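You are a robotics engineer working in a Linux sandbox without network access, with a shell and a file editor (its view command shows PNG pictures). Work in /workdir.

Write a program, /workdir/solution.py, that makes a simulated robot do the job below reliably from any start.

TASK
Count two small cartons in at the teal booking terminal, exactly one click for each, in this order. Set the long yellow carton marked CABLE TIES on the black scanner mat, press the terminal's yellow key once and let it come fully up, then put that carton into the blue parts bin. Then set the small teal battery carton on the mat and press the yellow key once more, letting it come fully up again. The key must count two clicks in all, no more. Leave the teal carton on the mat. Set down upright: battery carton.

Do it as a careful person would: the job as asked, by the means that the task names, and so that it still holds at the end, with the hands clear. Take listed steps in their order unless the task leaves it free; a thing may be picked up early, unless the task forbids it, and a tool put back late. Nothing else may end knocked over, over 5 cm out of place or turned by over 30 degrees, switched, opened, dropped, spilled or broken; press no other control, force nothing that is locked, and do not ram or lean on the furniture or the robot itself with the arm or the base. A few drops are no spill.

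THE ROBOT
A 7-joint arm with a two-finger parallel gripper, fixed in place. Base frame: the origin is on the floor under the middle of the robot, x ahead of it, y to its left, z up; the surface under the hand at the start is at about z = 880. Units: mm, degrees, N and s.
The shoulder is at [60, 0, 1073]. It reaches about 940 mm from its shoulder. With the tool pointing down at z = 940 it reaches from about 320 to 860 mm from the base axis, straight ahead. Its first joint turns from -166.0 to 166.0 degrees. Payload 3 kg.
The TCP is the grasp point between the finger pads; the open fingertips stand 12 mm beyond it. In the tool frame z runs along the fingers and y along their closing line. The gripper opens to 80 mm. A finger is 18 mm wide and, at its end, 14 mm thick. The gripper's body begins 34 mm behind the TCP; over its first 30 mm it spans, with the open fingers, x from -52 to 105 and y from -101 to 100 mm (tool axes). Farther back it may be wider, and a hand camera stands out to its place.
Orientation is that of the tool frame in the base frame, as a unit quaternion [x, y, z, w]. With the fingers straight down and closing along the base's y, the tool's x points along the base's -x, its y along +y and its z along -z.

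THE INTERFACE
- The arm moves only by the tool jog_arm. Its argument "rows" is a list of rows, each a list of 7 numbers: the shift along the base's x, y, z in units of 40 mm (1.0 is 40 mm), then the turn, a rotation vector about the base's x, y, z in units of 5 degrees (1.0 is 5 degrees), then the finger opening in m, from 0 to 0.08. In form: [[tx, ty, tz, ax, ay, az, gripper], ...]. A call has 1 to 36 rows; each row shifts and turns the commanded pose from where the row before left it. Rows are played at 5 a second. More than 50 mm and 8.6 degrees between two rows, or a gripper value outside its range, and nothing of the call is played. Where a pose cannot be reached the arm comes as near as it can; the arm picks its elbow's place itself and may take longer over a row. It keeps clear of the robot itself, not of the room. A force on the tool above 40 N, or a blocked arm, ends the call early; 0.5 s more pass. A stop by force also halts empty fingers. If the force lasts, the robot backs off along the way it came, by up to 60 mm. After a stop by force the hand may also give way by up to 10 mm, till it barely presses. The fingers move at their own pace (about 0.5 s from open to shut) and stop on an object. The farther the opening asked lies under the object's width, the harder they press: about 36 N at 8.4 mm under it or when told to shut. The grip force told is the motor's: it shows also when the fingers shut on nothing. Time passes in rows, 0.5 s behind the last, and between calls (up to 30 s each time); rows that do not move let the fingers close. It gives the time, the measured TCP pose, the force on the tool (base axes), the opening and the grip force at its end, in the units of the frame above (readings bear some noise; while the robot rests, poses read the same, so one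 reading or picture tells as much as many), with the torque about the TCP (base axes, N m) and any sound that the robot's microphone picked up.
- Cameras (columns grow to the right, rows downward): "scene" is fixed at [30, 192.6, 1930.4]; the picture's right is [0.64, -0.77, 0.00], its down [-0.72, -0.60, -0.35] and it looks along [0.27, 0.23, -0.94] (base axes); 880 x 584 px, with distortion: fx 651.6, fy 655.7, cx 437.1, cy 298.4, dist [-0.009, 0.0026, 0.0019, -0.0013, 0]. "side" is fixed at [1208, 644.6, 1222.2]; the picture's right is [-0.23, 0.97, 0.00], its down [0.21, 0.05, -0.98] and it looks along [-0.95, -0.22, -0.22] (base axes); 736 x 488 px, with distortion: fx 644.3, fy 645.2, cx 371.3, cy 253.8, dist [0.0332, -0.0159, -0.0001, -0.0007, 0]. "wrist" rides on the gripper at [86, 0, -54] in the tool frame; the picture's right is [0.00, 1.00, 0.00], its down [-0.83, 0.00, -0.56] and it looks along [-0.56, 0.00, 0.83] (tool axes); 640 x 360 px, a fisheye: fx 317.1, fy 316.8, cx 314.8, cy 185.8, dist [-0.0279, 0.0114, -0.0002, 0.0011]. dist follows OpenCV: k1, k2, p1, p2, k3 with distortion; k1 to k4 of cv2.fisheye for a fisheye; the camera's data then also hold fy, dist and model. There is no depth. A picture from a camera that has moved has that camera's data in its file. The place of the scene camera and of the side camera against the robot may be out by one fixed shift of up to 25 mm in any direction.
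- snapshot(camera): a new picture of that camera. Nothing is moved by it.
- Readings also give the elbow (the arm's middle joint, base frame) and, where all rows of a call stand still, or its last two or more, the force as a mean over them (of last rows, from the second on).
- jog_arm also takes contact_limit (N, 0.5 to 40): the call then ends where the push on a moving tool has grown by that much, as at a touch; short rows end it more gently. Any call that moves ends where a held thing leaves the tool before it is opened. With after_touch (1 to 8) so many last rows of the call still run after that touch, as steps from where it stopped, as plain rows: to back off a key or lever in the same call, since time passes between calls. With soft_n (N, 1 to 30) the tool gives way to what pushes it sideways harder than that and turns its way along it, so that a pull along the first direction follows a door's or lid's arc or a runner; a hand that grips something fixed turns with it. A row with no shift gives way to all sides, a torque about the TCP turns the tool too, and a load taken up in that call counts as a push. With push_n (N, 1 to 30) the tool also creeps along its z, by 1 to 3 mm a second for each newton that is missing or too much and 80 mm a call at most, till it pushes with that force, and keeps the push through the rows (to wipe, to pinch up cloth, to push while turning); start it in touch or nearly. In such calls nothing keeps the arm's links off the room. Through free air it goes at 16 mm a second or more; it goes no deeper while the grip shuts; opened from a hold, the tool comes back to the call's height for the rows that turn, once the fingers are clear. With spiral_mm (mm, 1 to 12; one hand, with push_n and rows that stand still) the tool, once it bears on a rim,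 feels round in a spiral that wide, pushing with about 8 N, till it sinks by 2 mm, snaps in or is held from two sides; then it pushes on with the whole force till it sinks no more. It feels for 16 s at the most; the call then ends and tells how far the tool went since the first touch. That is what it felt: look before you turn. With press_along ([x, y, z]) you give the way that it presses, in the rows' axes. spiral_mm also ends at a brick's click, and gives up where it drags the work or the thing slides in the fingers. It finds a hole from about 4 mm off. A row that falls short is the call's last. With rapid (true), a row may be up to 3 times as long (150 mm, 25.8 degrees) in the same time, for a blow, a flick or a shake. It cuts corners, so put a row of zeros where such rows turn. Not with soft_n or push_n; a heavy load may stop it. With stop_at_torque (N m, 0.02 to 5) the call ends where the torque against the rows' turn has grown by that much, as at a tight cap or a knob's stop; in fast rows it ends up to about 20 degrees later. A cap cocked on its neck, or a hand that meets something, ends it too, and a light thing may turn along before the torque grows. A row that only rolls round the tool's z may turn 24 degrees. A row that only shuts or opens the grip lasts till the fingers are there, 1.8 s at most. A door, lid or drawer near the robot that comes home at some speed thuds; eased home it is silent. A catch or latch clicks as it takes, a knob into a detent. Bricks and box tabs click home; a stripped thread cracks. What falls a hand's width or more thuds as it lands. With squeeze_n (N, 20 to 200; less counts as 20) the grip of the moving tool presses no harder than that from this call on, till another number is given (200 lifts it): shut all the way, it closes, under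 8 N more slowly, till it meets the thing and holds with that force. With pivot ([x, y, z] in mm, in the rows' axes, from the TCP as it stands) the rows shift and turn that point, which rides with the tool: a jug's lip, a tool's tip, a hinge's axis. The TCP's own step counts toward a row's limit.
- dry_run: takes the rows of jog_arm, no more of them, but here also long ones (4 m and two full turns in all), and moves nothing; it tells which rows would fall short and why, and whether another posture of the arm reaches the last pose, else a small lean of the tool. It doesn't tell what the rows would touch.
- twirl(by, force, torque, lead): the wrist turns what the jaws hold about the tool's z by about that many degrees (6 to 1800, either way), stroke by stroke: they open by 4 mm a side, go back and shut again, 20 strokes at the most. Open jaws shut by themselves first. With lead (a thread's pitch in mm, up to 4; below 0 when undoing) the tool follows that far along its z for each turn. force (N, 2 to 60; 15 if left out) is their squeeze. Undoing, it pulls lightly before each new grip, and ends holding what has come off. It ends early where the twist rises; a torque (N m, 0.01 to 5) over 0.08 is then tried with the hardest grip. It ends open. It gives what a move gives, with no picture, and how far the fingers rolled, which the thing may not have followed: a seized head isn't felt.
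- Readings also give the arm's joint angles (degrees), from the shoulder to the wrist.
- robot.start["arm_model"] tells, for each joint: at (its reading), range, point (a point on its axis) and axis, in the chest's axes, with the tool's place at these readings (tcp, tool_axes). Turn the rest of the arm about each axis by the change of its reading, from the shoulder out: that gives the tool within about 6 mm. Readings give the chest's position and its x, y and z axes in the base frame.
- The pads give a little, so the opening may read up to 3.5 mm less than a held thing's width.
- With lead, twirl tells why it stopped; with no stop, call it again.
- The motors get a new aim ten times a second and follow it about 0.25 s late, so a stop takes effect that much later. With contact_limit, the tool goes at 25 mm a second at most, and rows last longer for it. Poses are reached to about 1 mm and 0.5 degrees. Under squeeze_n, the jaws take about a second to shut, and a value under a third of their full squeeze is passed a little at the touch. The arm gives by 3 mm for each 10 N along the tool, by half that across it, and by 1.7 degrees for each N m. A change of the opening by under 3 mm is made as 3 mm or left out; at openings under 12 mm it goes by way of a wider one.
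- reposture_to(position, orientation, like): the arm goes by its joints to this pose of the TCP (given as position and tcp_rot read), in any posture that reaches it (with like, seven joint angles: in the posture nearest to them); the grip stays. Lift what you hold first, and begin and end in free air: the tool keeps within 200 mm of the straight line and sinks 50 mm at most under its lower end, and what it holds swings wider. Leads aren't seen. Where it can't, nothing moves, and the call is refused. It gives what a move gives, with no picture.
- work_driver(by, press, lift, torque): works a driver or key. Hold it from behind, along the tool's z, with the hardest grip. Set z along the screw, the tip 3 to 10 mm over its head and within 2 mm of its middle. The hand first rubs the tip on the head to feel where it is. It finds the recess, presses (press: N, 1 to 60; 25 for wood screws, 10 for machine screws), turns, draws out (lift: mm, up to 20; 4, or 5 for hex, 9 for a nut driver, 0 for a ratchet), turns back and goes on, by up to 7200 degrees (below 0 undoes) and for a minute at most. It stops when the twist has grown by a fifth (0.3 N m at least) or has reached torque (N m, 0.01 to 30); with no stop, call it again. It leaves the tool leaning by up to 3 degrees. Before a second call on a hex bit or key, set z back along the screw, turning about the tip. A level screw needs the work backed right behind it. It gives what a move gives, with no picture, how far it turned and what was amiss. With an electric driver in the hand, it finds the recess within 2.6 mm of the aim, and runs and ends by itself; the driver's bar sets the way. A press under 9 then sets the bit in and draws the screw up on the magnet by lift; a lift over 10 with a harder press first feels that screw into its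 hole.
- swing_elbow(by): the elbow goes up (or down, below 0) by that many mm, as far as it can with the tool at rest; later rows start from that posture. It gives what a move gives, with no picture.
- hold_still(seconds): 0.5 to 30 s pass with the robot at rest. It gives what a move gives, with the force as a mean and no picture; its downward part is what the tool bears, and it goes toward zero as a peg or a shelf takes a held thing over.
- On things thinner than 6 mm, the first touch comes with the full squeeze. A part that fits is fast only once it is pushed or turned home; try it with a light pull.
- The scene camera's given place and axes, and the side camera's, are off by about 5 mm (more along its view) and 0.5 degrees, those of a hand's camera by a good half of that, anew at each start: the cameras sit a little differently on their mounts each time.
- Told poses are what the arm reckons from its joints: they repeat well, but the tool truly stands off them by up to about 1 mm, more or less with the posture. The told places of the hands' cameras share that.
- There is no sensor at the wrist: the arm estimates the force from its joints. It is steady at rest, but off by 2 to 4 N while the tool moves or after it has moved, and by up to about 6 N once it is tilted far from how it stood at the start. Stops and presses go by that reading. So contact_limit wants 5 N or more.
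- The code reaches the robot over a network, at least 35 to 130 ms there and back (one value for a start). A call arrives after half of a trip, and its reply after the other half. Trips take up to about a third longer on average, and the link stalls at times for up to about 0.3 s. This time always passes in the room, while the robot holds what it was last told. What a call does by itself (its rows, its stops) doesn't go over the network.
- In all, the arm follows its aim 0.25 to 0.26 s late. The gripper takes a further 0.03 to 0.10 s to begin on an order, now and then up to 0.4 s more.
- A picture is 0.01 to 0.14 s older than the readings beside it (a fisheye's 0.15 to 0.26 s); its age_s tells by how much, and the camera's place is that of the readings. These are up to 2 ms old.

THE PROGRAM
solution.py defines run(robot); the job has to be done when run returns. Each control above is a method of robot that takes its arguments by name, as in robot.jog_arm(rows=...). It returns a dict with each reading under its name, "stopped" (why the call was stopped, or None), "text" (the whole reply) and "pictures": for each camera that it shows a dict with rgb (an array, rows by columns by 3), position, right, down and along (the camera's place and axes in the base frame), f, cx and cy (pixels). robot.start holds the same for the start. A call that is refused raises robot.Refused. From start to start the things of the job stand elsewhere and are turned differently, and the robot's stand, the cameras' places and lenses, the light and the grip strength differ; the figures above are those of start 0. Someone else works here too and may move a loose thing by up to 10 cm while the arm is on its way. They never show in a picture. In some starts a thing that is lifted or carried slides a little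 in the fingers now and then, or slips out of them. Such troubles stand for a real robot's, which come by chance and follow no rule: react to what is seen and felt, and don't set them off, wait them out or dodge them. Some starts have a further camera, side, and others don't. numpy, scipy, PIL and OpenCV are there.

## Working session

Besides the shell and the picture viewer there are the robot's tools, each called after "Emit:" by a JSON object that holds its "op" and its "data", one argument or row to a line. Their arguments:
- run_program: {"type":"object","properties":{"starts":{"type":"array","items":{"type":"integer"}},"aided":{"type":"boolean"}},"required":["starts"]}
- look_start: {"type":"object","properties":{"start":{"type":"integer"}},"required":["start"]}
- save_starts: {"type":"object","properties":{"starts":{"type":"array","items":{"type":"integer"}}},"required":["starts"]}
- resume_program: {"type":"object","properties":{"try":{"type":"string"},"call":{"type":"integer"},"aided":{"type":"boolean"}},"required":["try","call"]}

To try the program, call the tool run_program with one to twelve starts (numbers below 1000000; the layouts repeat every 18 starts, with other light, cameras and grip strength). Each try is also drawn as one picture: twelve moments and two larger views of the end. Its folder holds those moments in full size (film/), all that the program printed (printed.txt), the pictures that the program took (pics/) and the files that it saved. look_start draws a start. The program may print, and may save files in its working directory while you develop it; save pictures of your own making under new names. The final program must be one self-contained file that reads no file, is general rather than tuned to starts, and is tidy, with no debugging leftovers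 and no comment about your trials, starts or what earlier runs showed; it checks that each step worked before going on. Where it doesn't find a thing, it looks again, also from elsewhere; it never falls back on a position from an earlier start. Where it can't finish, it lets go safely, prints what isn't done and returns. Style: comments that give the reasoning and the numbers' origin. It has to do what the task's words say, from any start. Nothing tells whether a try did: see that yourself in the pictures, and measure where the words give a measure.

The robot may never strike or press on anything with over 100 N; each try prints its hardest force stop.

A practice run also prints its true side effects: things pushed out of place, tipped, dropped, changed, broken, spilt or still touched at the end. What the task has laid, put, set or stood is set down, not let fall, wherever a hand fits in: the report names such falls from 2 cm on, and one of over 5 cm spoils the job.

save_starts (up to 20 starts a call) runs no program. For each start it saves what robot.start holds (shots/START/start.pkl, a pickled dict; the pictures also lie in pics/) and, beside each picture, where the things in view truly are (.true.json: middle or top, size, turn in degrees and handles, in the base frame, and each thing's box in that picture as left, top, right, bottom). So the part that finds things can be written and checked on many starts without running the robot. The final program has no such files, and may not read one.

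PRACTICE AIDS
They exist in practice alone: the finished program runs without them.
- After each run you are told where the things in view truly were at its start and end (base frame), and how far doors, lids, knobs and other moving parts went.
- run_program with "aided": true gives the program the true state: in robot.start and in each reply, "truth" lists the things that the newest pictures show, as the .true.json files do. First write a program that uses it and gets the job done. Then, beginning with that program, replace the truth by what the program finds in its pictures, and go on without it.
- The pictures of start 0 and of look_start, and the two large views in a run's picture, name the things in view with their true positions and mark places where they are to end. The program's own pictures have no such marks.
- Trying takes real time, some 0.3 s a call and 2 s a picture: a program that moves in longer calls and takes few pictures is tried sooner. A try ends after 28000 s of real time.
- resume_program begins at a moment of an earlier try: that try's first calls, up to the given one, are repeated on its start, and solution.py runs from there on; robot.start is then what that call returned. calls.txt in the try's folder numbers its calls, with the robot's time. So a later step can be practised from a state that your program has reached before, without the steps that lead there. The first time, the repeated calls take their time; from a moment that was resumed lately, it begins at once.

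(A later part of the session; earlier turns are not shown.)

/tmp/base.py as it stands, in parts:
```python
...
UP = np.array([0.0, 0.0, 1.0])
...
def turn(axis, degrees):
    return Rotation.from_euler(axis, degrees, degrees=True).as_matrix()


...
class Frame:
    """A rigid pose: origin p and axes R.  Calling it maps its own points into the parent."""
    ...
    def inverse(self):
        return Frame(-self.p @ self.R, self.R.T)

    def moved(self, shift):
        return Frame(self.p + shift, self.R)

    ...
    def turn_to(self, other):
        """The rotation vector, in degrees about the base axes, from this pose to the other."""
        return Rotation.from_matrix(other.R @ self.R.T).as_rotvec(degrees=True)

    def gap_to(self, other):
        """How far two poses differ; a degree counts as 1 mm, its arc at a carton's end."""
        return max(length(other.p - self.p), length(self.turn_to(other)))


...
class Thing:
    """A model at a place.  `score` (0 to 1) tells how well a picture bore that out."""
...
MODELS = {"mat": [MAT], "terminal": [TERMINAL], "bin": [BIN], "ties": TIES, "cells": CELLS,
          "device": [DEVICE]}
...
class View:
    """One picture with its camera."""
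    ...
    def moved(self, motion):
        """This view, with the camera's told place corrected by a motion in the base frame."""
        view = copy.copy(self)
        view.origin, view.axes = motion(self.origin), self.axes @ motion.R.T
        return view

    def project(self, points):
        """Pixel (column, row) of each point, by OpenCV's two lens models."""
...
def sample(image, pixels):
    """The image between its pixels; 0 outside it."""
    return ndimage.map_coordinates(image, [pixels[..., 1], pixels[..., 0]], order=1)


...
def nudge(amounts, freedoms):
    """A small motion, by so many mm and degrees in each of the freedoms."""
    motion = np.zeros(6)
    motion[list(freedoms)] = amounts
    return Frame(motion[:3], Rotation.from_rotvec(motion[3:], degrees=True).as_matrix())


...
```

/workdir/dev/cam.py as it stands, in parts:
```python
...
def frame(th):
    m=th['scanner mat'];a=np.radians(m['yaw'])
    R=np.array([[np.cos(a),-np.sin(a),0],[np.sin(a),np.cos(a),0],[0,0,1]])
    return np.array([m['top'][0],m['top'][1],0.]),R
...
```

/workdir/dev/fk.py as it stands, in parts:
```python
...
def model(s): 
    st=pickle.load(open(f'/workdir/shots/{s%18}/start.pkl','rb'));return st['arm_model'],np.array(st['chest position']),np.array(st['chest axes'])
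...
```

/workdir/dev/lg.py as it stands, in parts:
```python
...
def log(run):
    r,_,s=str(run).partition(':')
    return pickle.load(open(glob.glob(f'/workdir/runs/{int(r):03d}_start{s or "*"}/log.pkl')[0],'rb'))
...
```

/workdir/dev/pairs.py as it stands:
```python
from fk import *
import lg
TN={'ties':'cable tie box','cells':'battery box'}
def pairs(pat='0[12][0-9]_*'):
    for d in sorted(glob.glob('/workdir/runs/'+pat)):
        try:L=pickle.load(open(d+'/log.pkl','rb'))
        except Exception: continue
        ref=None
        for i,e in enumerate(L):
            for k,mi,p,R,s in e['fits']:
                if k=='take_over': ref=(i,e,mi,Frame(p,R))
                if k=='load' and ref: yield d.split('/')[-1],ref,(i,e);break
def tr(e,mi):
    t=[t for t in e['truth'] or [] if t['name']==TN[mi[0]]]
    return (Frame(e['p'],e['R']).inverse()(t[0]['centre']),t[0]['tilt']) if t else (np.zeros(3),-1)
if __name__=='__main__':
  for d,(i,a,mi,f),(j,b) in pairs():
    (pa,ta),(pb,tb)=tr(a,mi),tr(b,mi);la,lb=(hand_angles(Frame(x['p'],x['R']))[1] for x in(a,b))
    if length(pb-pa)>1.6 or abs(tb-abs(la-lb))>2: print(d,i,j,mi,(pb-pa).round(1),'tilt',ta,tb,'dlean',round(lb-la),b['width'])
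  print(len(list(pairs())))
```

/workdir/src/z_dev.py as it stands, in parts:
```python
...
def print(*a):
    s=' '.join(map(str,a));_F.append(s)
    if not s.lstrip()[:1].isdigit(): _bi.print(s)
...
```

View /workdir/v/a.png

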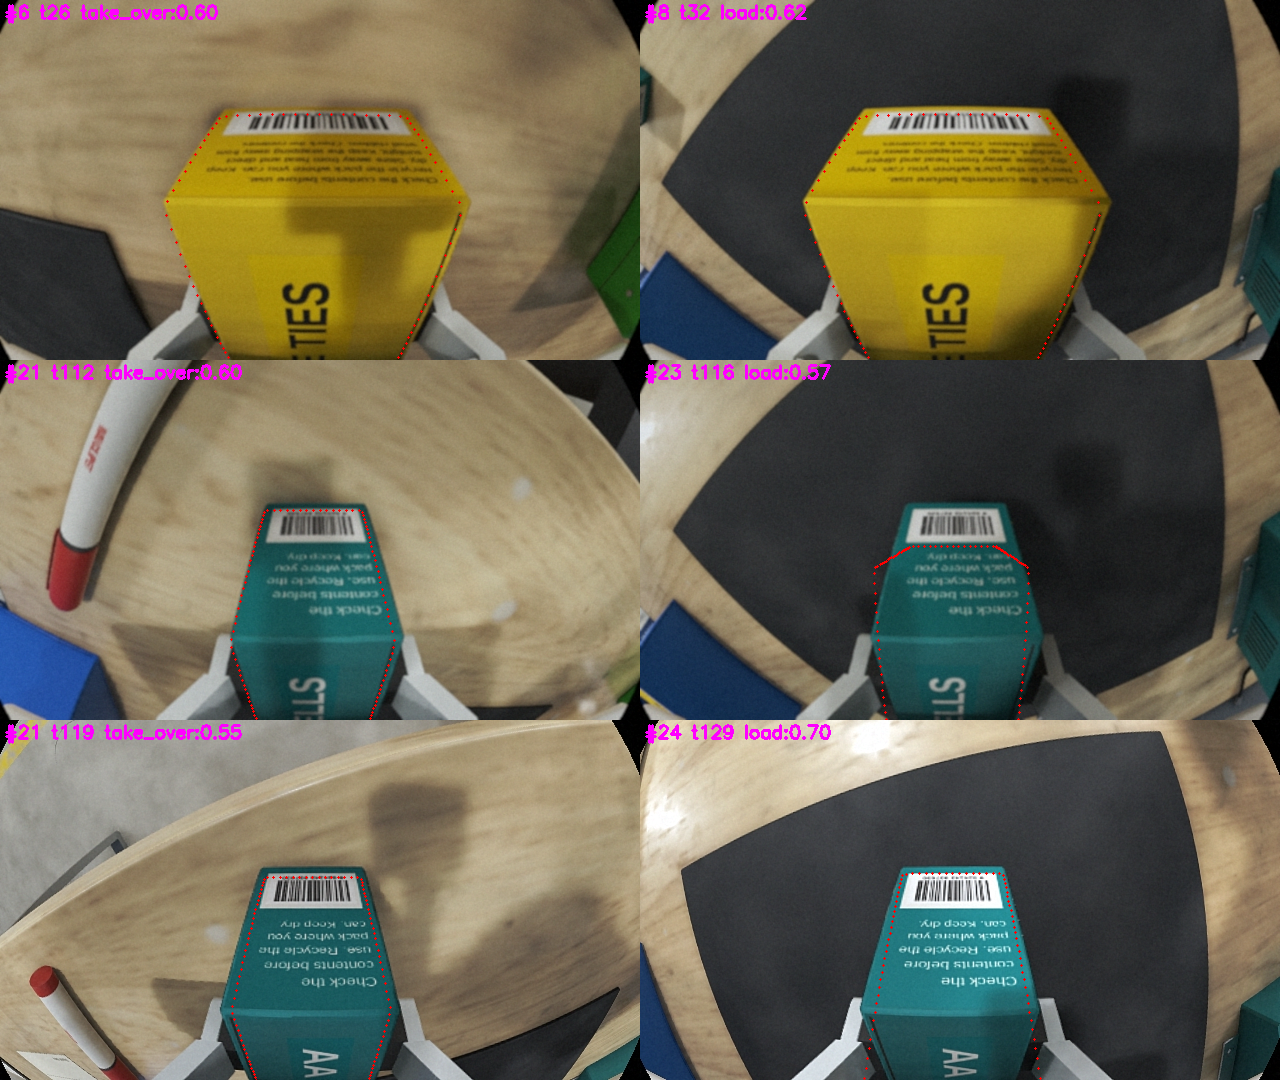

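```bash
cd /workdir/dev && python3 pairs.py; grep -h -i "slid\|slip" /workdir/runs/01[6-9]*/*.txt | cut -c1-200 | sort | uniq -c | sort -rn | head -20; ls /workdir/runs/019_start121
```

```text
019_start115 19 21 ('ties', 0) [-1.1 -0.9  2. ] tilt 0 1 dlean 0 49.4
019_start119 6 8 ('ties', 0) [2.2 1.3 0.4] tilt 0 0 dlean 0 49.6
70
      1  164.1 jog !! Slipped('the carton left the fingers') ('stopped in row 6: the held thing left the tool; the commanded pose is now the measured one', 10.5, [473.2, -246.0, 952.2])
      1  147.2 jog !! Slipped('the carton left the fingers') ('stopped in row 5: the held thing left the tool; the commanded pose is now the measured one', 9.2, [430.2, -215.6, 957.6])
      1  122.0 jog !! Slipped('the carton left the fingers') ('stopped in row 7: the held thing left the tool; the commanded pose is now the measured one', 4.6, [284.5, 532.9, 952.7])
      1   95.2 jog !! Slipped('the carton left the fingers') ('stopped in row 6: the held thing left the tool; the commanded pose is now the measured one', 30.2, [540.7, -448.5, 985.3])
      1   87.8 jog !! Slipped('the carton left the fingers') ('stopped in row 3: the held thing left the tool; the commanded pose is now the measured one', 31.5, [636.7, 182.3, 951.3])
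      1   51.7 jog !! Slipped('the carton left the fingers') ('stopped in row 3: the held thing left the tool; the commanded pose is now the measured one', 36.1, [632.6, -320.5, 939.9])
      1   37.5 jog !! Slipped('the carton left the fingers') ('stopped in row 11: the held thing left the tool; the commanded pose is now the measured one', 32.3, [628.7, -321.0, 941.0])
      1   31.1 jog !! Slipped('the carton left the fingers') ('stopped in row 5: the held thing left the tool; the commanded pose is now the measured one', 29.6, [225.2, 493.0, 937.2])
calls.txt
dev.txt
film
film.png
log.pkl
pics
printed.txt
solution.py
```

```bash
cd /workdir/dev && cat > /tmp/tex.py <<'E'
import sys,time; sys.path.insert(0,'/workdir/dev')
from pairs import *
def markings(view,sigma):
    grey=np.log(view.rgb.mean(axis=-1)+0.05)
    return cv2.GaussianBlur(grey,(0,0),sigma)-cv2.GaussianBlur(grey,(0,0),3*sigma)
def surf(load,sp):
    (L,W,H)=load.model.size;end=np.sign(load.frame.R[0,0])
    ys=np.arange(-W/2+3,W/2-2.9,sp)
    top=[(x,y,0) for x in np.arange(-L/2+1,L/2,sp) for y in ys]
    e=[(end*L/2,y,z) for z in np.arange(-H+2,0,sp) for y in ys]
    return load.frame(top+e)
def ncc(a,b,w):
    n=np.maximum(w.sum(-1,keepdims=True),1)
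    a=(a-(a*w).sum(-1,keepdims=True)/n)*w;b=(b-(b*w).sum(-1,keepdims=True)/n)*w
    return (a*b).sum(-1)/np.sqrt((a*a).sum(-1)*(b*b).sum(-1)+1e-9)
def track(v0,v1,load,stages):
    best=Frame();out=[]
    for sigma,sp,st,n in stages:
        P=surf(load,sp);px=v0.project(P);ok=sample(v0.clear,px)>.99;P=P[ok];ref=sample(markings(v0,sigma),px[ok])
        M=[best@nudge(np.array(a)*st,IN_GRIP) for a in itertools.product(*[range(-k,k+1) for k in n])]
        px=v1.project(np.array([m(P) for m in M]));w=sample(v1.clear,px)
        s=ncc(ref[None],sample(markings(v1,sigma),px),w)*np.sqrt(w.mean(-1))
        best=M[np.argmax(s)];out.append((round(float(s.max()),2),round(float(s[len(s)//2]),2)))
    return best,out
def tv(e): 
    return View(e['pic']).moved(Frame(e['p'],e['R']).inverse())
ST=[(6,2.5,np.array((3,3,4)),(6,6,8)),(2.5,1.5,np.array((1,1,1.3)),(3,3,3))]
if __name__=='__main__':
  for d,(i,a,mi,f),(j,b) in pairs():
    load=Thing(MODELS[mi[0]][mi[1]],Frame(a['p'],a['R']).inverse()@f)
    t=time.time();m,o=track(tv(a),tv(b),load,ST)
    print(d,i,j,mi[0],m.p.round(1),Frame().turn_to(m).round(1)[1],o,round(time.time()-t,1))
E
OMP_NUM_THREADS=1 python3 /tmp/tex.py
```

```text
016_start16 6 8 ties [0. 0. 1.] 1.3 [(0.7, 0.7), (0.88, 0.88)] 0.6
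016_start16 15 17 ties [-1.  0.  0.] -1.3 [(0.88, 0.88), (0.77, 0.66)] 0.6
016_start16 21 23 cells [ 1.8  0.  -3.1] -1.4 [(0.7, 0.65), (0.82, 0.74)] 0.3
016_start17 6 8 ties [4.6 0.  0.2] 5.4 [(0.58, 0.41), (0.54, 0.23)] 0.5
016_start17 15 17 ties [-1.  0.  0.] 0.0 [(0.9, 0.9), (0.88, 0.82)] 0.6
016_start17 15 19 ties [-1.  0.  0.] 0.0 [(0.96, 0.96), (0.94, 0.92)] 0.7
016_start17 24 26 ties [0. 0. 0.] 0.0 [(0.88, 0.88), (0.95, 0.95)] 0.6
016_start17 30 32 cells [0. 0. 0.] 0.0 [(0.79, 0.79), (0.96, 0.96)] 0.3
016_start3 6 8 ties [ 3.1  0.  -4.8] 2.7 [(0.4, 0.18), (0.32, 0.08)] 0.4
016_start3 18 20 ties [-0.1  0.  -1. ] -1.4 [(0.82, 0.78), (0.69, 0.35)] 0.8
016_start3 24 26 cells [0.2 0.  0.2] 1.4 [(0.7, 0.54), (0.75, 0.47)] 0.3
016_start6 6 8 ties [ 5.2  0.  -2.9] 0.1 [(0.37, -0.15), (0.23, -0.02)] 0.4
016_start6 15 17 ties [0. 0. 0.] 0.0 [(0.9, 0.9), (0.88, 0.88)] 0.6
016_start6 21 23 cells [-2.   0.   3.3] 4.1 [(0.81, 0.76), (0.77, 0.37)] 0.3
017_start0 11 13 ties [0.  0.  0.2] 0.1 [(0.65, 0.56), (0.81, 0.14)] 0.4
017_start0 21 23 ties [ 1.  0. -1.] -1.3 [(0.8, 0.78), (0.6, 0.39)] 0.7
017_start0 27 29 cells [-0.1  0.   1. ] 1.4 [(0.74, 0.66), (0.89, 0.63)] 0.3
017_start2 6 8 ties [0. 0. 0.] 0.0 [(0.56, 0.56), (0.82, 0.82)] 0.4
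017_start2 18 20 ties [0. 0. 0.] 0.0 [(0.79, 0.73), (0.75, 0.25)] 0.5
017_start2 24 26 cells [ 1.  0. -2.] -1.3 [(0.76, 0.76), (0.86, 0.85)] 0.3
018_start0 6 8 ties [0.  0.  0.2] 0.1 [(0.59, 0.51), (0.59, 0.2)] 0.5
018_start0 18 20 ties [-0.1  0.  -2. ] -1.4 [(0.78, 0.75), (0.63, 0.5)] 0.7
018_start0 24 26 cells [-0.1  0.   1. ] 1.4 [(0.74, 0.66), (0.88, 0.65)] 0.3
018_start10 6 8 ties [-8.9  0.   0.2] -12.1 [(0.59, 0.53), (0.42, 0.39)] 0.4
018_start10 15 17 ties [ 0.  0. -1.] 0.0 [(0.78, 0.78), (0.8, 0.78)] 0.6
018_start10 21 23 cells [-3.2  0.   8.9] 12.1 [(0.65, 0.33), (0.56, 0.23)] 0.3
018_start4 6 8 ties [0.  0.  0.2] 0.1 [(0.55, 0.48), (0.54, 0.24)] 0.4
018_start4 15 17 ties [0. 0. 0.] 0.0 [(0.72, 0.72), (0.72, 0.72)] 0.5
018_start4 21 23 cells [0. 0. 0.] 0.0 [(0.83, 0.83), (0.88, 0.88)] 0.3
018_start5 8 10 ties [-10.1   0.  -16.3] -29.4 [(0.51, 0.27), (0.32, 0.3)] 0.4
018_start5 17 19 ties [0. 0. 1.] 0.0 [(0.77, 0.73), (0.8, 0.4)] 0.6
018_start5 23 25 cells [-1.8  0.   4.3] 4.1 [(0.72, 0.65), (0.77, 0.38)] 0.3
018_start8 6 8 ties [0. 0. 0.] 0.0 [(0.82, 0.82), (0.91, 0.91)] 0.4
018_start8 15 18 ties [0. 0. 0.] 0.0 [(0.98, 0.98), (0.99, 0.99)] 0.5
018_start8 23 26 ties [ 0.  0. -1.] 0.0 [(0.97, 0.97), (0.96, 0.85)] 0.5
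018_start8 31 34 ties [0. 0. 0.] 0.0 [(0.98, 0.98), (0.99, 0.99)] 0.6
018_start8 39 42 ties [0. 0. 0.] 0.0 [(0.98, 0.98), (0.97, 0.97)] 0.5
018_start8 47 50 ties [0. 0. 0.] 0.0 [(0.98, 0.98), (0.98, 0.98)] 0.5
018_start8 55 58 ties [0. 0. 0.] 0.0 [(0.97, 0.97), (0.88, 0.88)] 0.5
018_start8 63 66 ties [0. 0. 0.] 0.0 [(0.98, 0.98), (0.97, 0.97)] 0.5
018_start8 71 74 ties [0. 0. 1.] 0.0 [(0.96, 0.96), (0.95, 0.91)] 0.6
018_start9 6 8 ties [0.  0.  0.2] 1.4 [(0.7, 0.65), (0.7, 0.4)] 0.4
018_start9 15 17 ties [-1.  0. -1.] -1.3 [(0.82, 0.82), (0.86, 0.85)] 0.6
018_start9 21 23 cells [-1.   0.   3.1] 2.7 [(0.73, 0.6), (0.83, 0.72)] 0.3
019_start109 6 8 ties [-1.  0.  1.] 1.3 [(0.65, 0.65), (0.87, 0.85)] 0.4
019_start109 15 17 ties [-0.2  0.  -0. ] -0.1 [(0.75, 0.74), (0.8, 0.54)] 0.5
019_start109 21 23 cells [0. 0. 0.] 0.0 [(0.73, 0.73), (0.96, 0.96)] 0.3
019_start109 21 24 cells [0. 0. 0.] 0.0 [(0.65, 0.65), (0.95, 0.95)] 0.3
019_start115 6 8 ties [0.  0.  0.2] 1.4 [(0.59, 0.48), (0.49, 0.21)] 0.4
019_start115 19 21 ties [0. 0. 2.] 0.0 [(0.67, 0.59), (0.78, 0.65)] 0.5
019_start115 25 27 cells [ 3.  0. -4.] -1.3 [(0.77, 0.61), (0.73, 0.29)] 0.3
019_start119 6 8 ties [ 6.1  0.  17. ] 5.3 [(0.45, 0.07), (0.18, 0.14)] 0.5
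019_start119 15 17 ties [0. 0. 0.] 0.0 [(0.88, 0.88), (0.88, 0.88)] 0.5
019_start119 26 28 cells [ 1.9  0.  -4.1] -2.7 [(0.78, 0.73), (0.75, 0.68)] 0.3
019_start120 6 8 ties [ 1.  0. -1.] 0.0 [(0.62, 0.62), (0.72, 0.7)] 0.4
019_start120 15 17 ties [-0.1  0.  -1. ] -0.1 [(0.79, 0.69), (0.66, 0.43)] 0.6
019_start120 21 23 cells [0.1 0.  1.2] 1.4 [(0.79, 0.69), (0.86, 0.41)] 0.3
019_start121 14 16 ties [-1.  0.  0.] 0.0 [(0.95, 0.95), (0.9, 0.64)] 0.5
019_start121 23 25 ties [0. 0. 0.] 0.0 [(0.79, 0.79), (0.85, 0.85)] 0.6
019_start121 29 31 cells [ 1.  0. -2.] -1.3 [(0.84, 0.84), (0.94, 0.89)] 0.3
019_start122 6 8 ties [0. 0. 0.] 1.3 [(0.55, 0.55), (0.89, 0.86)] 0.4
019_start122 15 17 ties [-0.2  0.  -0. ] -0.1 [(0.66, 0.64), (0.8, 0.54)] 0.7
019_start122 21 23 cells [ 0.9  0.  -0.9] 0.1 [(0.75, 0.68), (0.9, 0.25)] 0.3
019_start123 8 10 ties [0. 0. 0.] 0.0 [(0.6, 0.6), (0.8, 0.8)] 0.4
019_start123 23 25 ties [0. 0. 0.] 0.0 [(0.86, 0.86), (0.83, 0.83)] 0.5
019_start123 39 41 cells [-0.1  0.   1. ] 1.4 [(0.8, 0.78), (0.84, 0.52)] 0.3
019_start8 6 8 ties [0. 0. 0.] 0.0 [(0.77, 0.77), (0.98, 0.98)] 0.4
019_start8 15 17 ties [0. 0. 0.] 0.0 [(0.74, 0.74), (0.86, 0.86)] 0.5
019_start8 21 23 cells [-1.  0.  1.] 1.3 [(0.83, 0.82), (0.96, 0.69)] 0.3
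019_start8 21 24 cells [0. 0. 0.] 0.0 [(0.79, 0.78), (0.95, 0.67)] 0.3
```

```bash
cd /workdir/dev && cat > /tmp/tex2.py <<'E'
import sys,time; sys.path.insert(0,'/workdir/dev'); sys.path.insert(0,'/tmp')
from pairs import *
from tex import surf,ncc,tv
from multiprocessing import Pool
def markings(view,sigma):
    grey=np.log(view.rgb.mean(axis=-1)+0.05)
    return cv2.GaussianBlur(np.abs(grey-cv2.GaussianBlur(grey,(0,0),2)),(0,0),sigma)
def track(v0,v1,load,stages):
    best=Frame();out=[]
    for sigma,sp,st,n in stages:
        P=surf(load,sp);px=v0.project(P);ok=sample(v0.clear,px)>.99;P=P[ok];ref=sample(markings(v0,sigma),px[ok])
        A=[np.array(a)*st for a in itertools.product(*[range(-k,k+1) for k in n])]
        M=[best@nudge(a,IN_GRIP) for a in A]
        px=v1.project(np.array([m(P) for m in M]));w=sample(v1.clear,px)
        s=ncc(ref[None],sample(markings(v1,sigma),px),w)*np.sqrt(w.mean(-1))
        best=M[np.argmax(s-0.002*np.linalg.norm(A,axis=1))];out.append((round(float(s.max()),2),round(float(s[len(s)//2]),2)))
    return best,out
ST=[(5,2.5,np.array((3,3,4)),(6,6,8)),(2,1.5,np.array((1,1,1.3)),(3,3,3))]
def true_in_tool(e,mi):
    t=[t for t in e['truth'] or [] if t['name']==TN[mi[0]]][0];m=MODELS[mi[0]][mi[1]]
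    f=Frame(e['p'],e['R']).inverse()@Frame(np.array(t['centre'])+m.height/2*UP,turn('z',t['yaw']))
    return f if f.R[0,0]>0 else f@Frame(R=turn('z',180))
def one(p):
    d,(i,a,mi,f),(j,b)=p
    load=Thing(MODELS[mi[0]][mi[1]],Frame(a['p'],a['R']).inverse()@f)
    t=time.time();m,o=track(tv(a),tv(b),load,ST)
    return f"{d} {i} {j} {mi[0]} {m.p.round(1)} {Frame().turn_to(m).round(1)[1]} {o} gap {(m@load.frame).gap_to(load.frame):.1f}"
def cross(pq):
    (d,(i,a,mi,f),_),(_,(j,b,_,_),_)=pq
    fa,fb=true_in_tool(a,mi),true_in_tool(b,mi)
    load=Thing(MODELS[mi[0]][mi[1]],Frame(a['p'],a['R']).inverse()@f)
    m,o=track(tv(a),tv(b),load,ST);tm=fb@fa.inverse()
    return f"{d} {i} {j} est {m.p.round(1)} {Frame().turn_to(m).round(1)[1]} true {tm.p.round(1)} {Frame().turn_to(tm).round(1)[1]} {o}"
if __name__=='__main__':
    P=list(pairs())
    with Pool(8) as pool:
        R=pool.map(one,P);print('\n'.join(r for r in R if float(r.split()[-1])>2.2));print(min(re.findall(r'\), \(([-\d.]+)',' '.join(R))))
        C=[(p,q) for p,q in zip(P,P[1:]) if p[0]==q[0] and p[1][2]==q[1][2] and p[1][0]!=q[1][0]]
        print('\n'.join(pool.map(cross,C)))
E
nproc; OMP_NUM_THREADS=1 python3 /tmp/tex2.py
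```

```text
2

0.8
016_start16 6 15 est [0.7 0.  1.9] 23.9 true [4.8 0.2 9.9] 30.3 [(0.69, 0.3), (0.75, 0.65)]
016_start17 6 15 est [-16.4   0.  -15.3] 8.1 true [-16.6  -0.4  17.2] 35.1 [(0.28, 0.01), (0.25, 0.09)]
016_start17 15 24 est [-5.  0.  4.] 0.0 true [-4.4  0.3  3.1] -0.0 [(0.93, 0.8), (0.97, 0.87)]
016_start3 6 18 est [6. 0. 0.] 24.0 true [ 3.5 -0.  11. ] 30.2 [(0.76, 0.26), (0.69, 0.69)]
016_start6 6 15 est [-10.7   0.    9.5] 25.3 true [-8.4  0.2 19.6] 34.9 [(0.72, -0.24), (0.67, 0.66)]
017_start0 11 21 est [ 1.7  0.  14.5] 22.7 true [ 2.9  0.1 11.1] 20.1 [(0.79, 0.63), (0.79, 0.77)]
017_start2 6 18 est [ 1.2  0.  20.7] 27.9 true [ 3.4  0.1 10. ] 20.2 [(0.82, 0.65), (0.75, 0.74)]
018_start0 6 18 est [-0.6  0.  13.3] 20.0 true [ 0.6 -1.1 11.6] 19.9 [(0.79, 0.54), (0.79, 0.76)]
018_start10 6 15 est [-0.3  0.   5. ] 14.7 true [-0.8  1.3  5.3] 14.8 [(0.88, 0.61), (0.86, 0.85)]
018_start4 6 15 est [2.2 0.  9.1] 5.3 true [ 2.3 -0.3 10. ] 5.3 [(0.89, 0.55), (0.92, 0.81)]
018_start5 8 17 est [ 0.9  0.  10.9] 4.0 true [ 1.3 -0.1 11.6] 4.4 [(0.94, 0.53), (0.91, 0.9)]
018_start8 6 15 est [ 1.2  0.  12.1] 5.3 true [ 1.4  0.8 10.7] 5.1 [(0.98, 0.51), (0.99, 0.93)]
018_start8 15 23 est [ 1.  0. -1.] 0.0 true [ 0.2 -1.  -0.8] -0.2 [(0.99, 0.99), (0.99, 0.98)]
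018_start8 23 31 est [-1.  0.  2.] 0.0 true [-0.7  0.4  1.4] -0.1 [(0.99, 0.99), (0.99, 0.97)]
018_start8 31 39 est [-1.  0.  0.] 0.0 true [-0.9  0.1 -0.1] -0.0 [(0.99, 0.99), (0.98, 0.97)]
018_start8 39 47 est [0. 0. 0.] 0.0 true [ 0.7  0.6 -0.6] -0.1 [(1.0, 1.0), (0.99, 0.99)]
018_start8 47 55 est [0. 0. 0.] 1.3 true [ 0.4 -0.8  0.2] 0.5 [(0.99, 0.99), (0.98, 0.97)]
018_start8 55 63 est [0. 0. 1.] 0.0 true [-0.5  0.4  0.4] -0.2 [(0.99, 0.99), (0.99, 0.97)]
018_start8 63 71 est [-1.  0.  0.] 0.0 true [-0.8  0.4 -0.2] -0.1 [(0.97, 0.97), (0.98, 0.93)]
018_start9 6 15 est [  3.1   0.  -13. ] 6.6 true [ 4.2  0.3 10.5] 30.4 [(0.68, 0.18), (0.62, 0.6)]
019_start109 6 15 est [ 4.  0. 11.] 0.0 true [ 3.5  0.3 10.9] 0.3 [(0.98, 0.36), (0.97, 0.96)]
019_start115 6 19 est [ 0.  0. 11.] 0.0 true [ 1.7  0.8 10.7] -0.3 [(0.95, 0.45), (0.94, 0.88)]
019_start119 6 15 est [-14.    0.    9.1] -1.4 true [-12.3   0.8  10.9] 0.1 [(0.9, 0.49), (0.86, 0.8)]
019_start120 6 15 est [0. 0. 6.] 20.0 true [-1.8 -0.3  6.1] 20.4 [(0.75, 0.33), (0.72, 0.72)]
019_start121 14 23 est [-3.  0. 15.] 16.0 true [-0.  -0.3 11.8] 14.9 [(0.93, 0.75), (0.89, 0.89)]
019_start122 6 15 est [ 0.  0. 12.] 16.0 true [ 1.   0.3 11.5] 15.0 [(0.93, 0.8), (0.92, 0.92)]
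019_start123 8 23 est [ 3.1  0.  10. ] 4.0 true [ 3.4 -0.5 10.7] 4.8 [(0.96, 0.5), (0.94, 0.93)]
019_start8 6 15 est [ 1.   0.  11.9] 5.3 true [ 0.9 -0.4 10.9] 5.0 [(0.99, 0.47), (0.99, 0.97)]
```

```bash
cd /workdir/dev && cat > /tmp/to.py <<'E'
import sys; sys.path.insert(0,'/workdir/dev')
from pairs import *
rows=[]
for d in sorted(glob.glob('/workdir/runs/01[6-9]_*')):
    L=pickle.load(open(d+'/log.pkl','rb'));prev=None
    for i,e in enumerate(L):
        for k,mi,p,R,s in e['fits']:
            if k=='confirm': prev=(Frame(p,R),s)
            if k=='take_over':
                t=[t for t in e['truth'] or [] if t['name']==TN[mi[0]]]
                if not t: continue
                c=np.array(t[0]['centre']);ax=R[:,0]*np.sign(R[:,0]@e['R'][:,0])
                rows.append((d.split('/')[-1],i,mi[0],round((prev[0].p-c)@ax,1),round(prev[1],2),round((p-c)@ax,1),round(s,2)))
for r in rows: print(*r)
A=np.array([r[3:] for r in rows]);print(np.sqrt((A[:,0]**2).mean()),np.sqrt((np.where(A[:,3]>.52,A[:,2],A[:,0])**2).mean()),np.sqrt((np.where(A[:,3]>.75,A[:,2],A[:,0])**2).mean()))
E
python3 /tmp/to.py
```

```text
016_start16 6 ties -1.1 1.0 -0.9 0.72
016_start16 15 ties -0.5 0.98 -1.4 0.67
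016_start16 21 cells -1.6 0.98 -1.5 0.77
016_start17 6 ties -3.5 0.9 -1.6 0.83
016_start17 15 ties -9.8 0.69 -1.2 0.4
016_start17 24 ties -4.8 0.81 -1.5 0.39
016_start17 30 cells -2.5 0.98 -2.2 0.75
016_start3 6 ties -2.0 0.98 -1.1 0.62
016_start3 18 ties 0.2 1.0 -1.6 0.11
016_start3 24 cells -0.4 0.98 -0.8 0.74
016_start6 6 ties -3.7 0.9 -1.0 0.63
016_start6 15 ties -1.0 0.88 -3.0 0.3
016_start6 21 cells -2.7 0.98 -1.7 0.67
017_start0 6 ties -1.6 0.98 -1.4 0.72
017_start0 11 ties -1.4 0.99 -0.6 0.72
017_start0 21 ties -0.1 1.0 -0.4 0.98
017_start0 27 cells -1.6 0.98 -0.8 0.75
017_start2 6 ties -1.1 1.0 -0.7 0.73
017_start2 18 ties -0.2 1.0 -1.1 0.95
017_start2 24 cells -1.1 0.97 -0.8 0.68
018_start0 6 ties -2.5 0.95 -0.1 0.73
018_start0 18 ties 0.2 1.0 -0.0 0.97
018_start0 24 cells -1.5 0.98 -0.6 0.77
018_start10 6 ties -1.6 0.99 -0.2 0.75
018_start10 15 ties 0.8 0.98 0.1 0.9
018_start10 21 cells -1.7 0.98 -0.6 0.76
018_start4 6 ties -1.4 0.97 -1.0 0.67
018_start4 15 ties -3.4 0.85 -1.4 0.67
018_start4 21 cells -1.5 0.98 -3.2 0.57
018_start5 8 ties -1.5 0.99 -0.2 0.68
018_start5 17 ties -2.1 0.9 -0.2 0.86
018_start5 23 cells -1.1 0.98 -0.5 0.77
018_start8 6 ties -1.0 1.0 -0.9 0.69
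018_start8 15 ties -1.3 0.97 -0.7 0.78
018_start8 23 ties -2.2 0.97 -0.1 0.78
018_start8 31 ties -0.5 0.97 -0.0 0.79
018_start8 39 ties -0.3 0.97 0.3 0.77
018_start8 47 ties -0.6 0.97 -0.1 0.78
018_start8 55 ties -1.1 0.97 -0.9 0.78
018_start8 63 ties -1.0 0.97 -0.3 0.78
018_start8 71 ties -0.6 0.97 -0.3 0.77
018_start9 6 ties 0.3 0.97 0.1 0.72
018_start9 15 ties 1.1 1.0 0.0 1.0
018_start9 21 cells 0.6 1.0 0.2 0.75
019_start109 6 ties -1.1 1.0 0.1 0.6
019_start109 15 ties -3.2 0.87 0.6 0.7
019_start109 21 cells -1.9 0.98 -1.3 0.6
019_start115 6 ties -1.6 1.0 0.1 0.73
019_start115 15 ties -1.2 0.97 -1.0 0.8
019_start115 19 ties -3.0 0.93 -0.9 0.8
019_start115 25 cells -1.5 0.98 -1.7 0.76
019_start119 6 ties -2.2 1.0 -1.1 0.75
019_start119 15 ties -4.9 0.89 -2.9 0.75
019_start119 21 cells -1.1 0.98 -2.4 0.82
019_start119 26 cells -3.6 0.98 -2.9 0.76
019_start120 6 ties -2.3 0.88 0.5 0.71
019_start120 15 ties 1.5 0.99 -0.1 0.82
019_start120 21 cells -0.3 0.98 -0.2 0.65
019_start121 7 ties -0.4 0.99 -2.2 0.45
019_start121 11 ties -3.9 0.88 -2.7 0.44
019_start121 14 ties -2.1 0.94 -3.6 0.44
019_start121 23 ties 0.4 1.0 -9.0 0.58
019_start121 29 cells -1.4 0.98 -6.8 0.45
019_start122 6 ties -2.3 0.99 -1.8 0.57
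019_start122 15 ties -0.7 0.99 -1.5 0.73
019_start122 21 cells -3.3 0.98 -1.9 0.64
019_start123 8 ties -1.3 0.98 -0.9 0.73
019_start123 17 ties -2.1 0.95 -0.9 0.87
019_start123 23 ties -3.2 0.9 -1.0 0.87
019_start123 29 cells -0.9 0.97 -0.5 0.86
019_start123 34 cells -0.9 0.97 -0.9 0.79
019_start123 39 cells 0.1 0.97 -0.7 0.79
019_start8 6 ties -0.9 1.0 -0.3 0.64
019_start8 15 ties -1.0 0.97 -0.1 0.77
019_start8 21 cells -0.9 0.99 -2.0 0.55
2.215641366888303 2.0378747099204437 2.051081015789804
```

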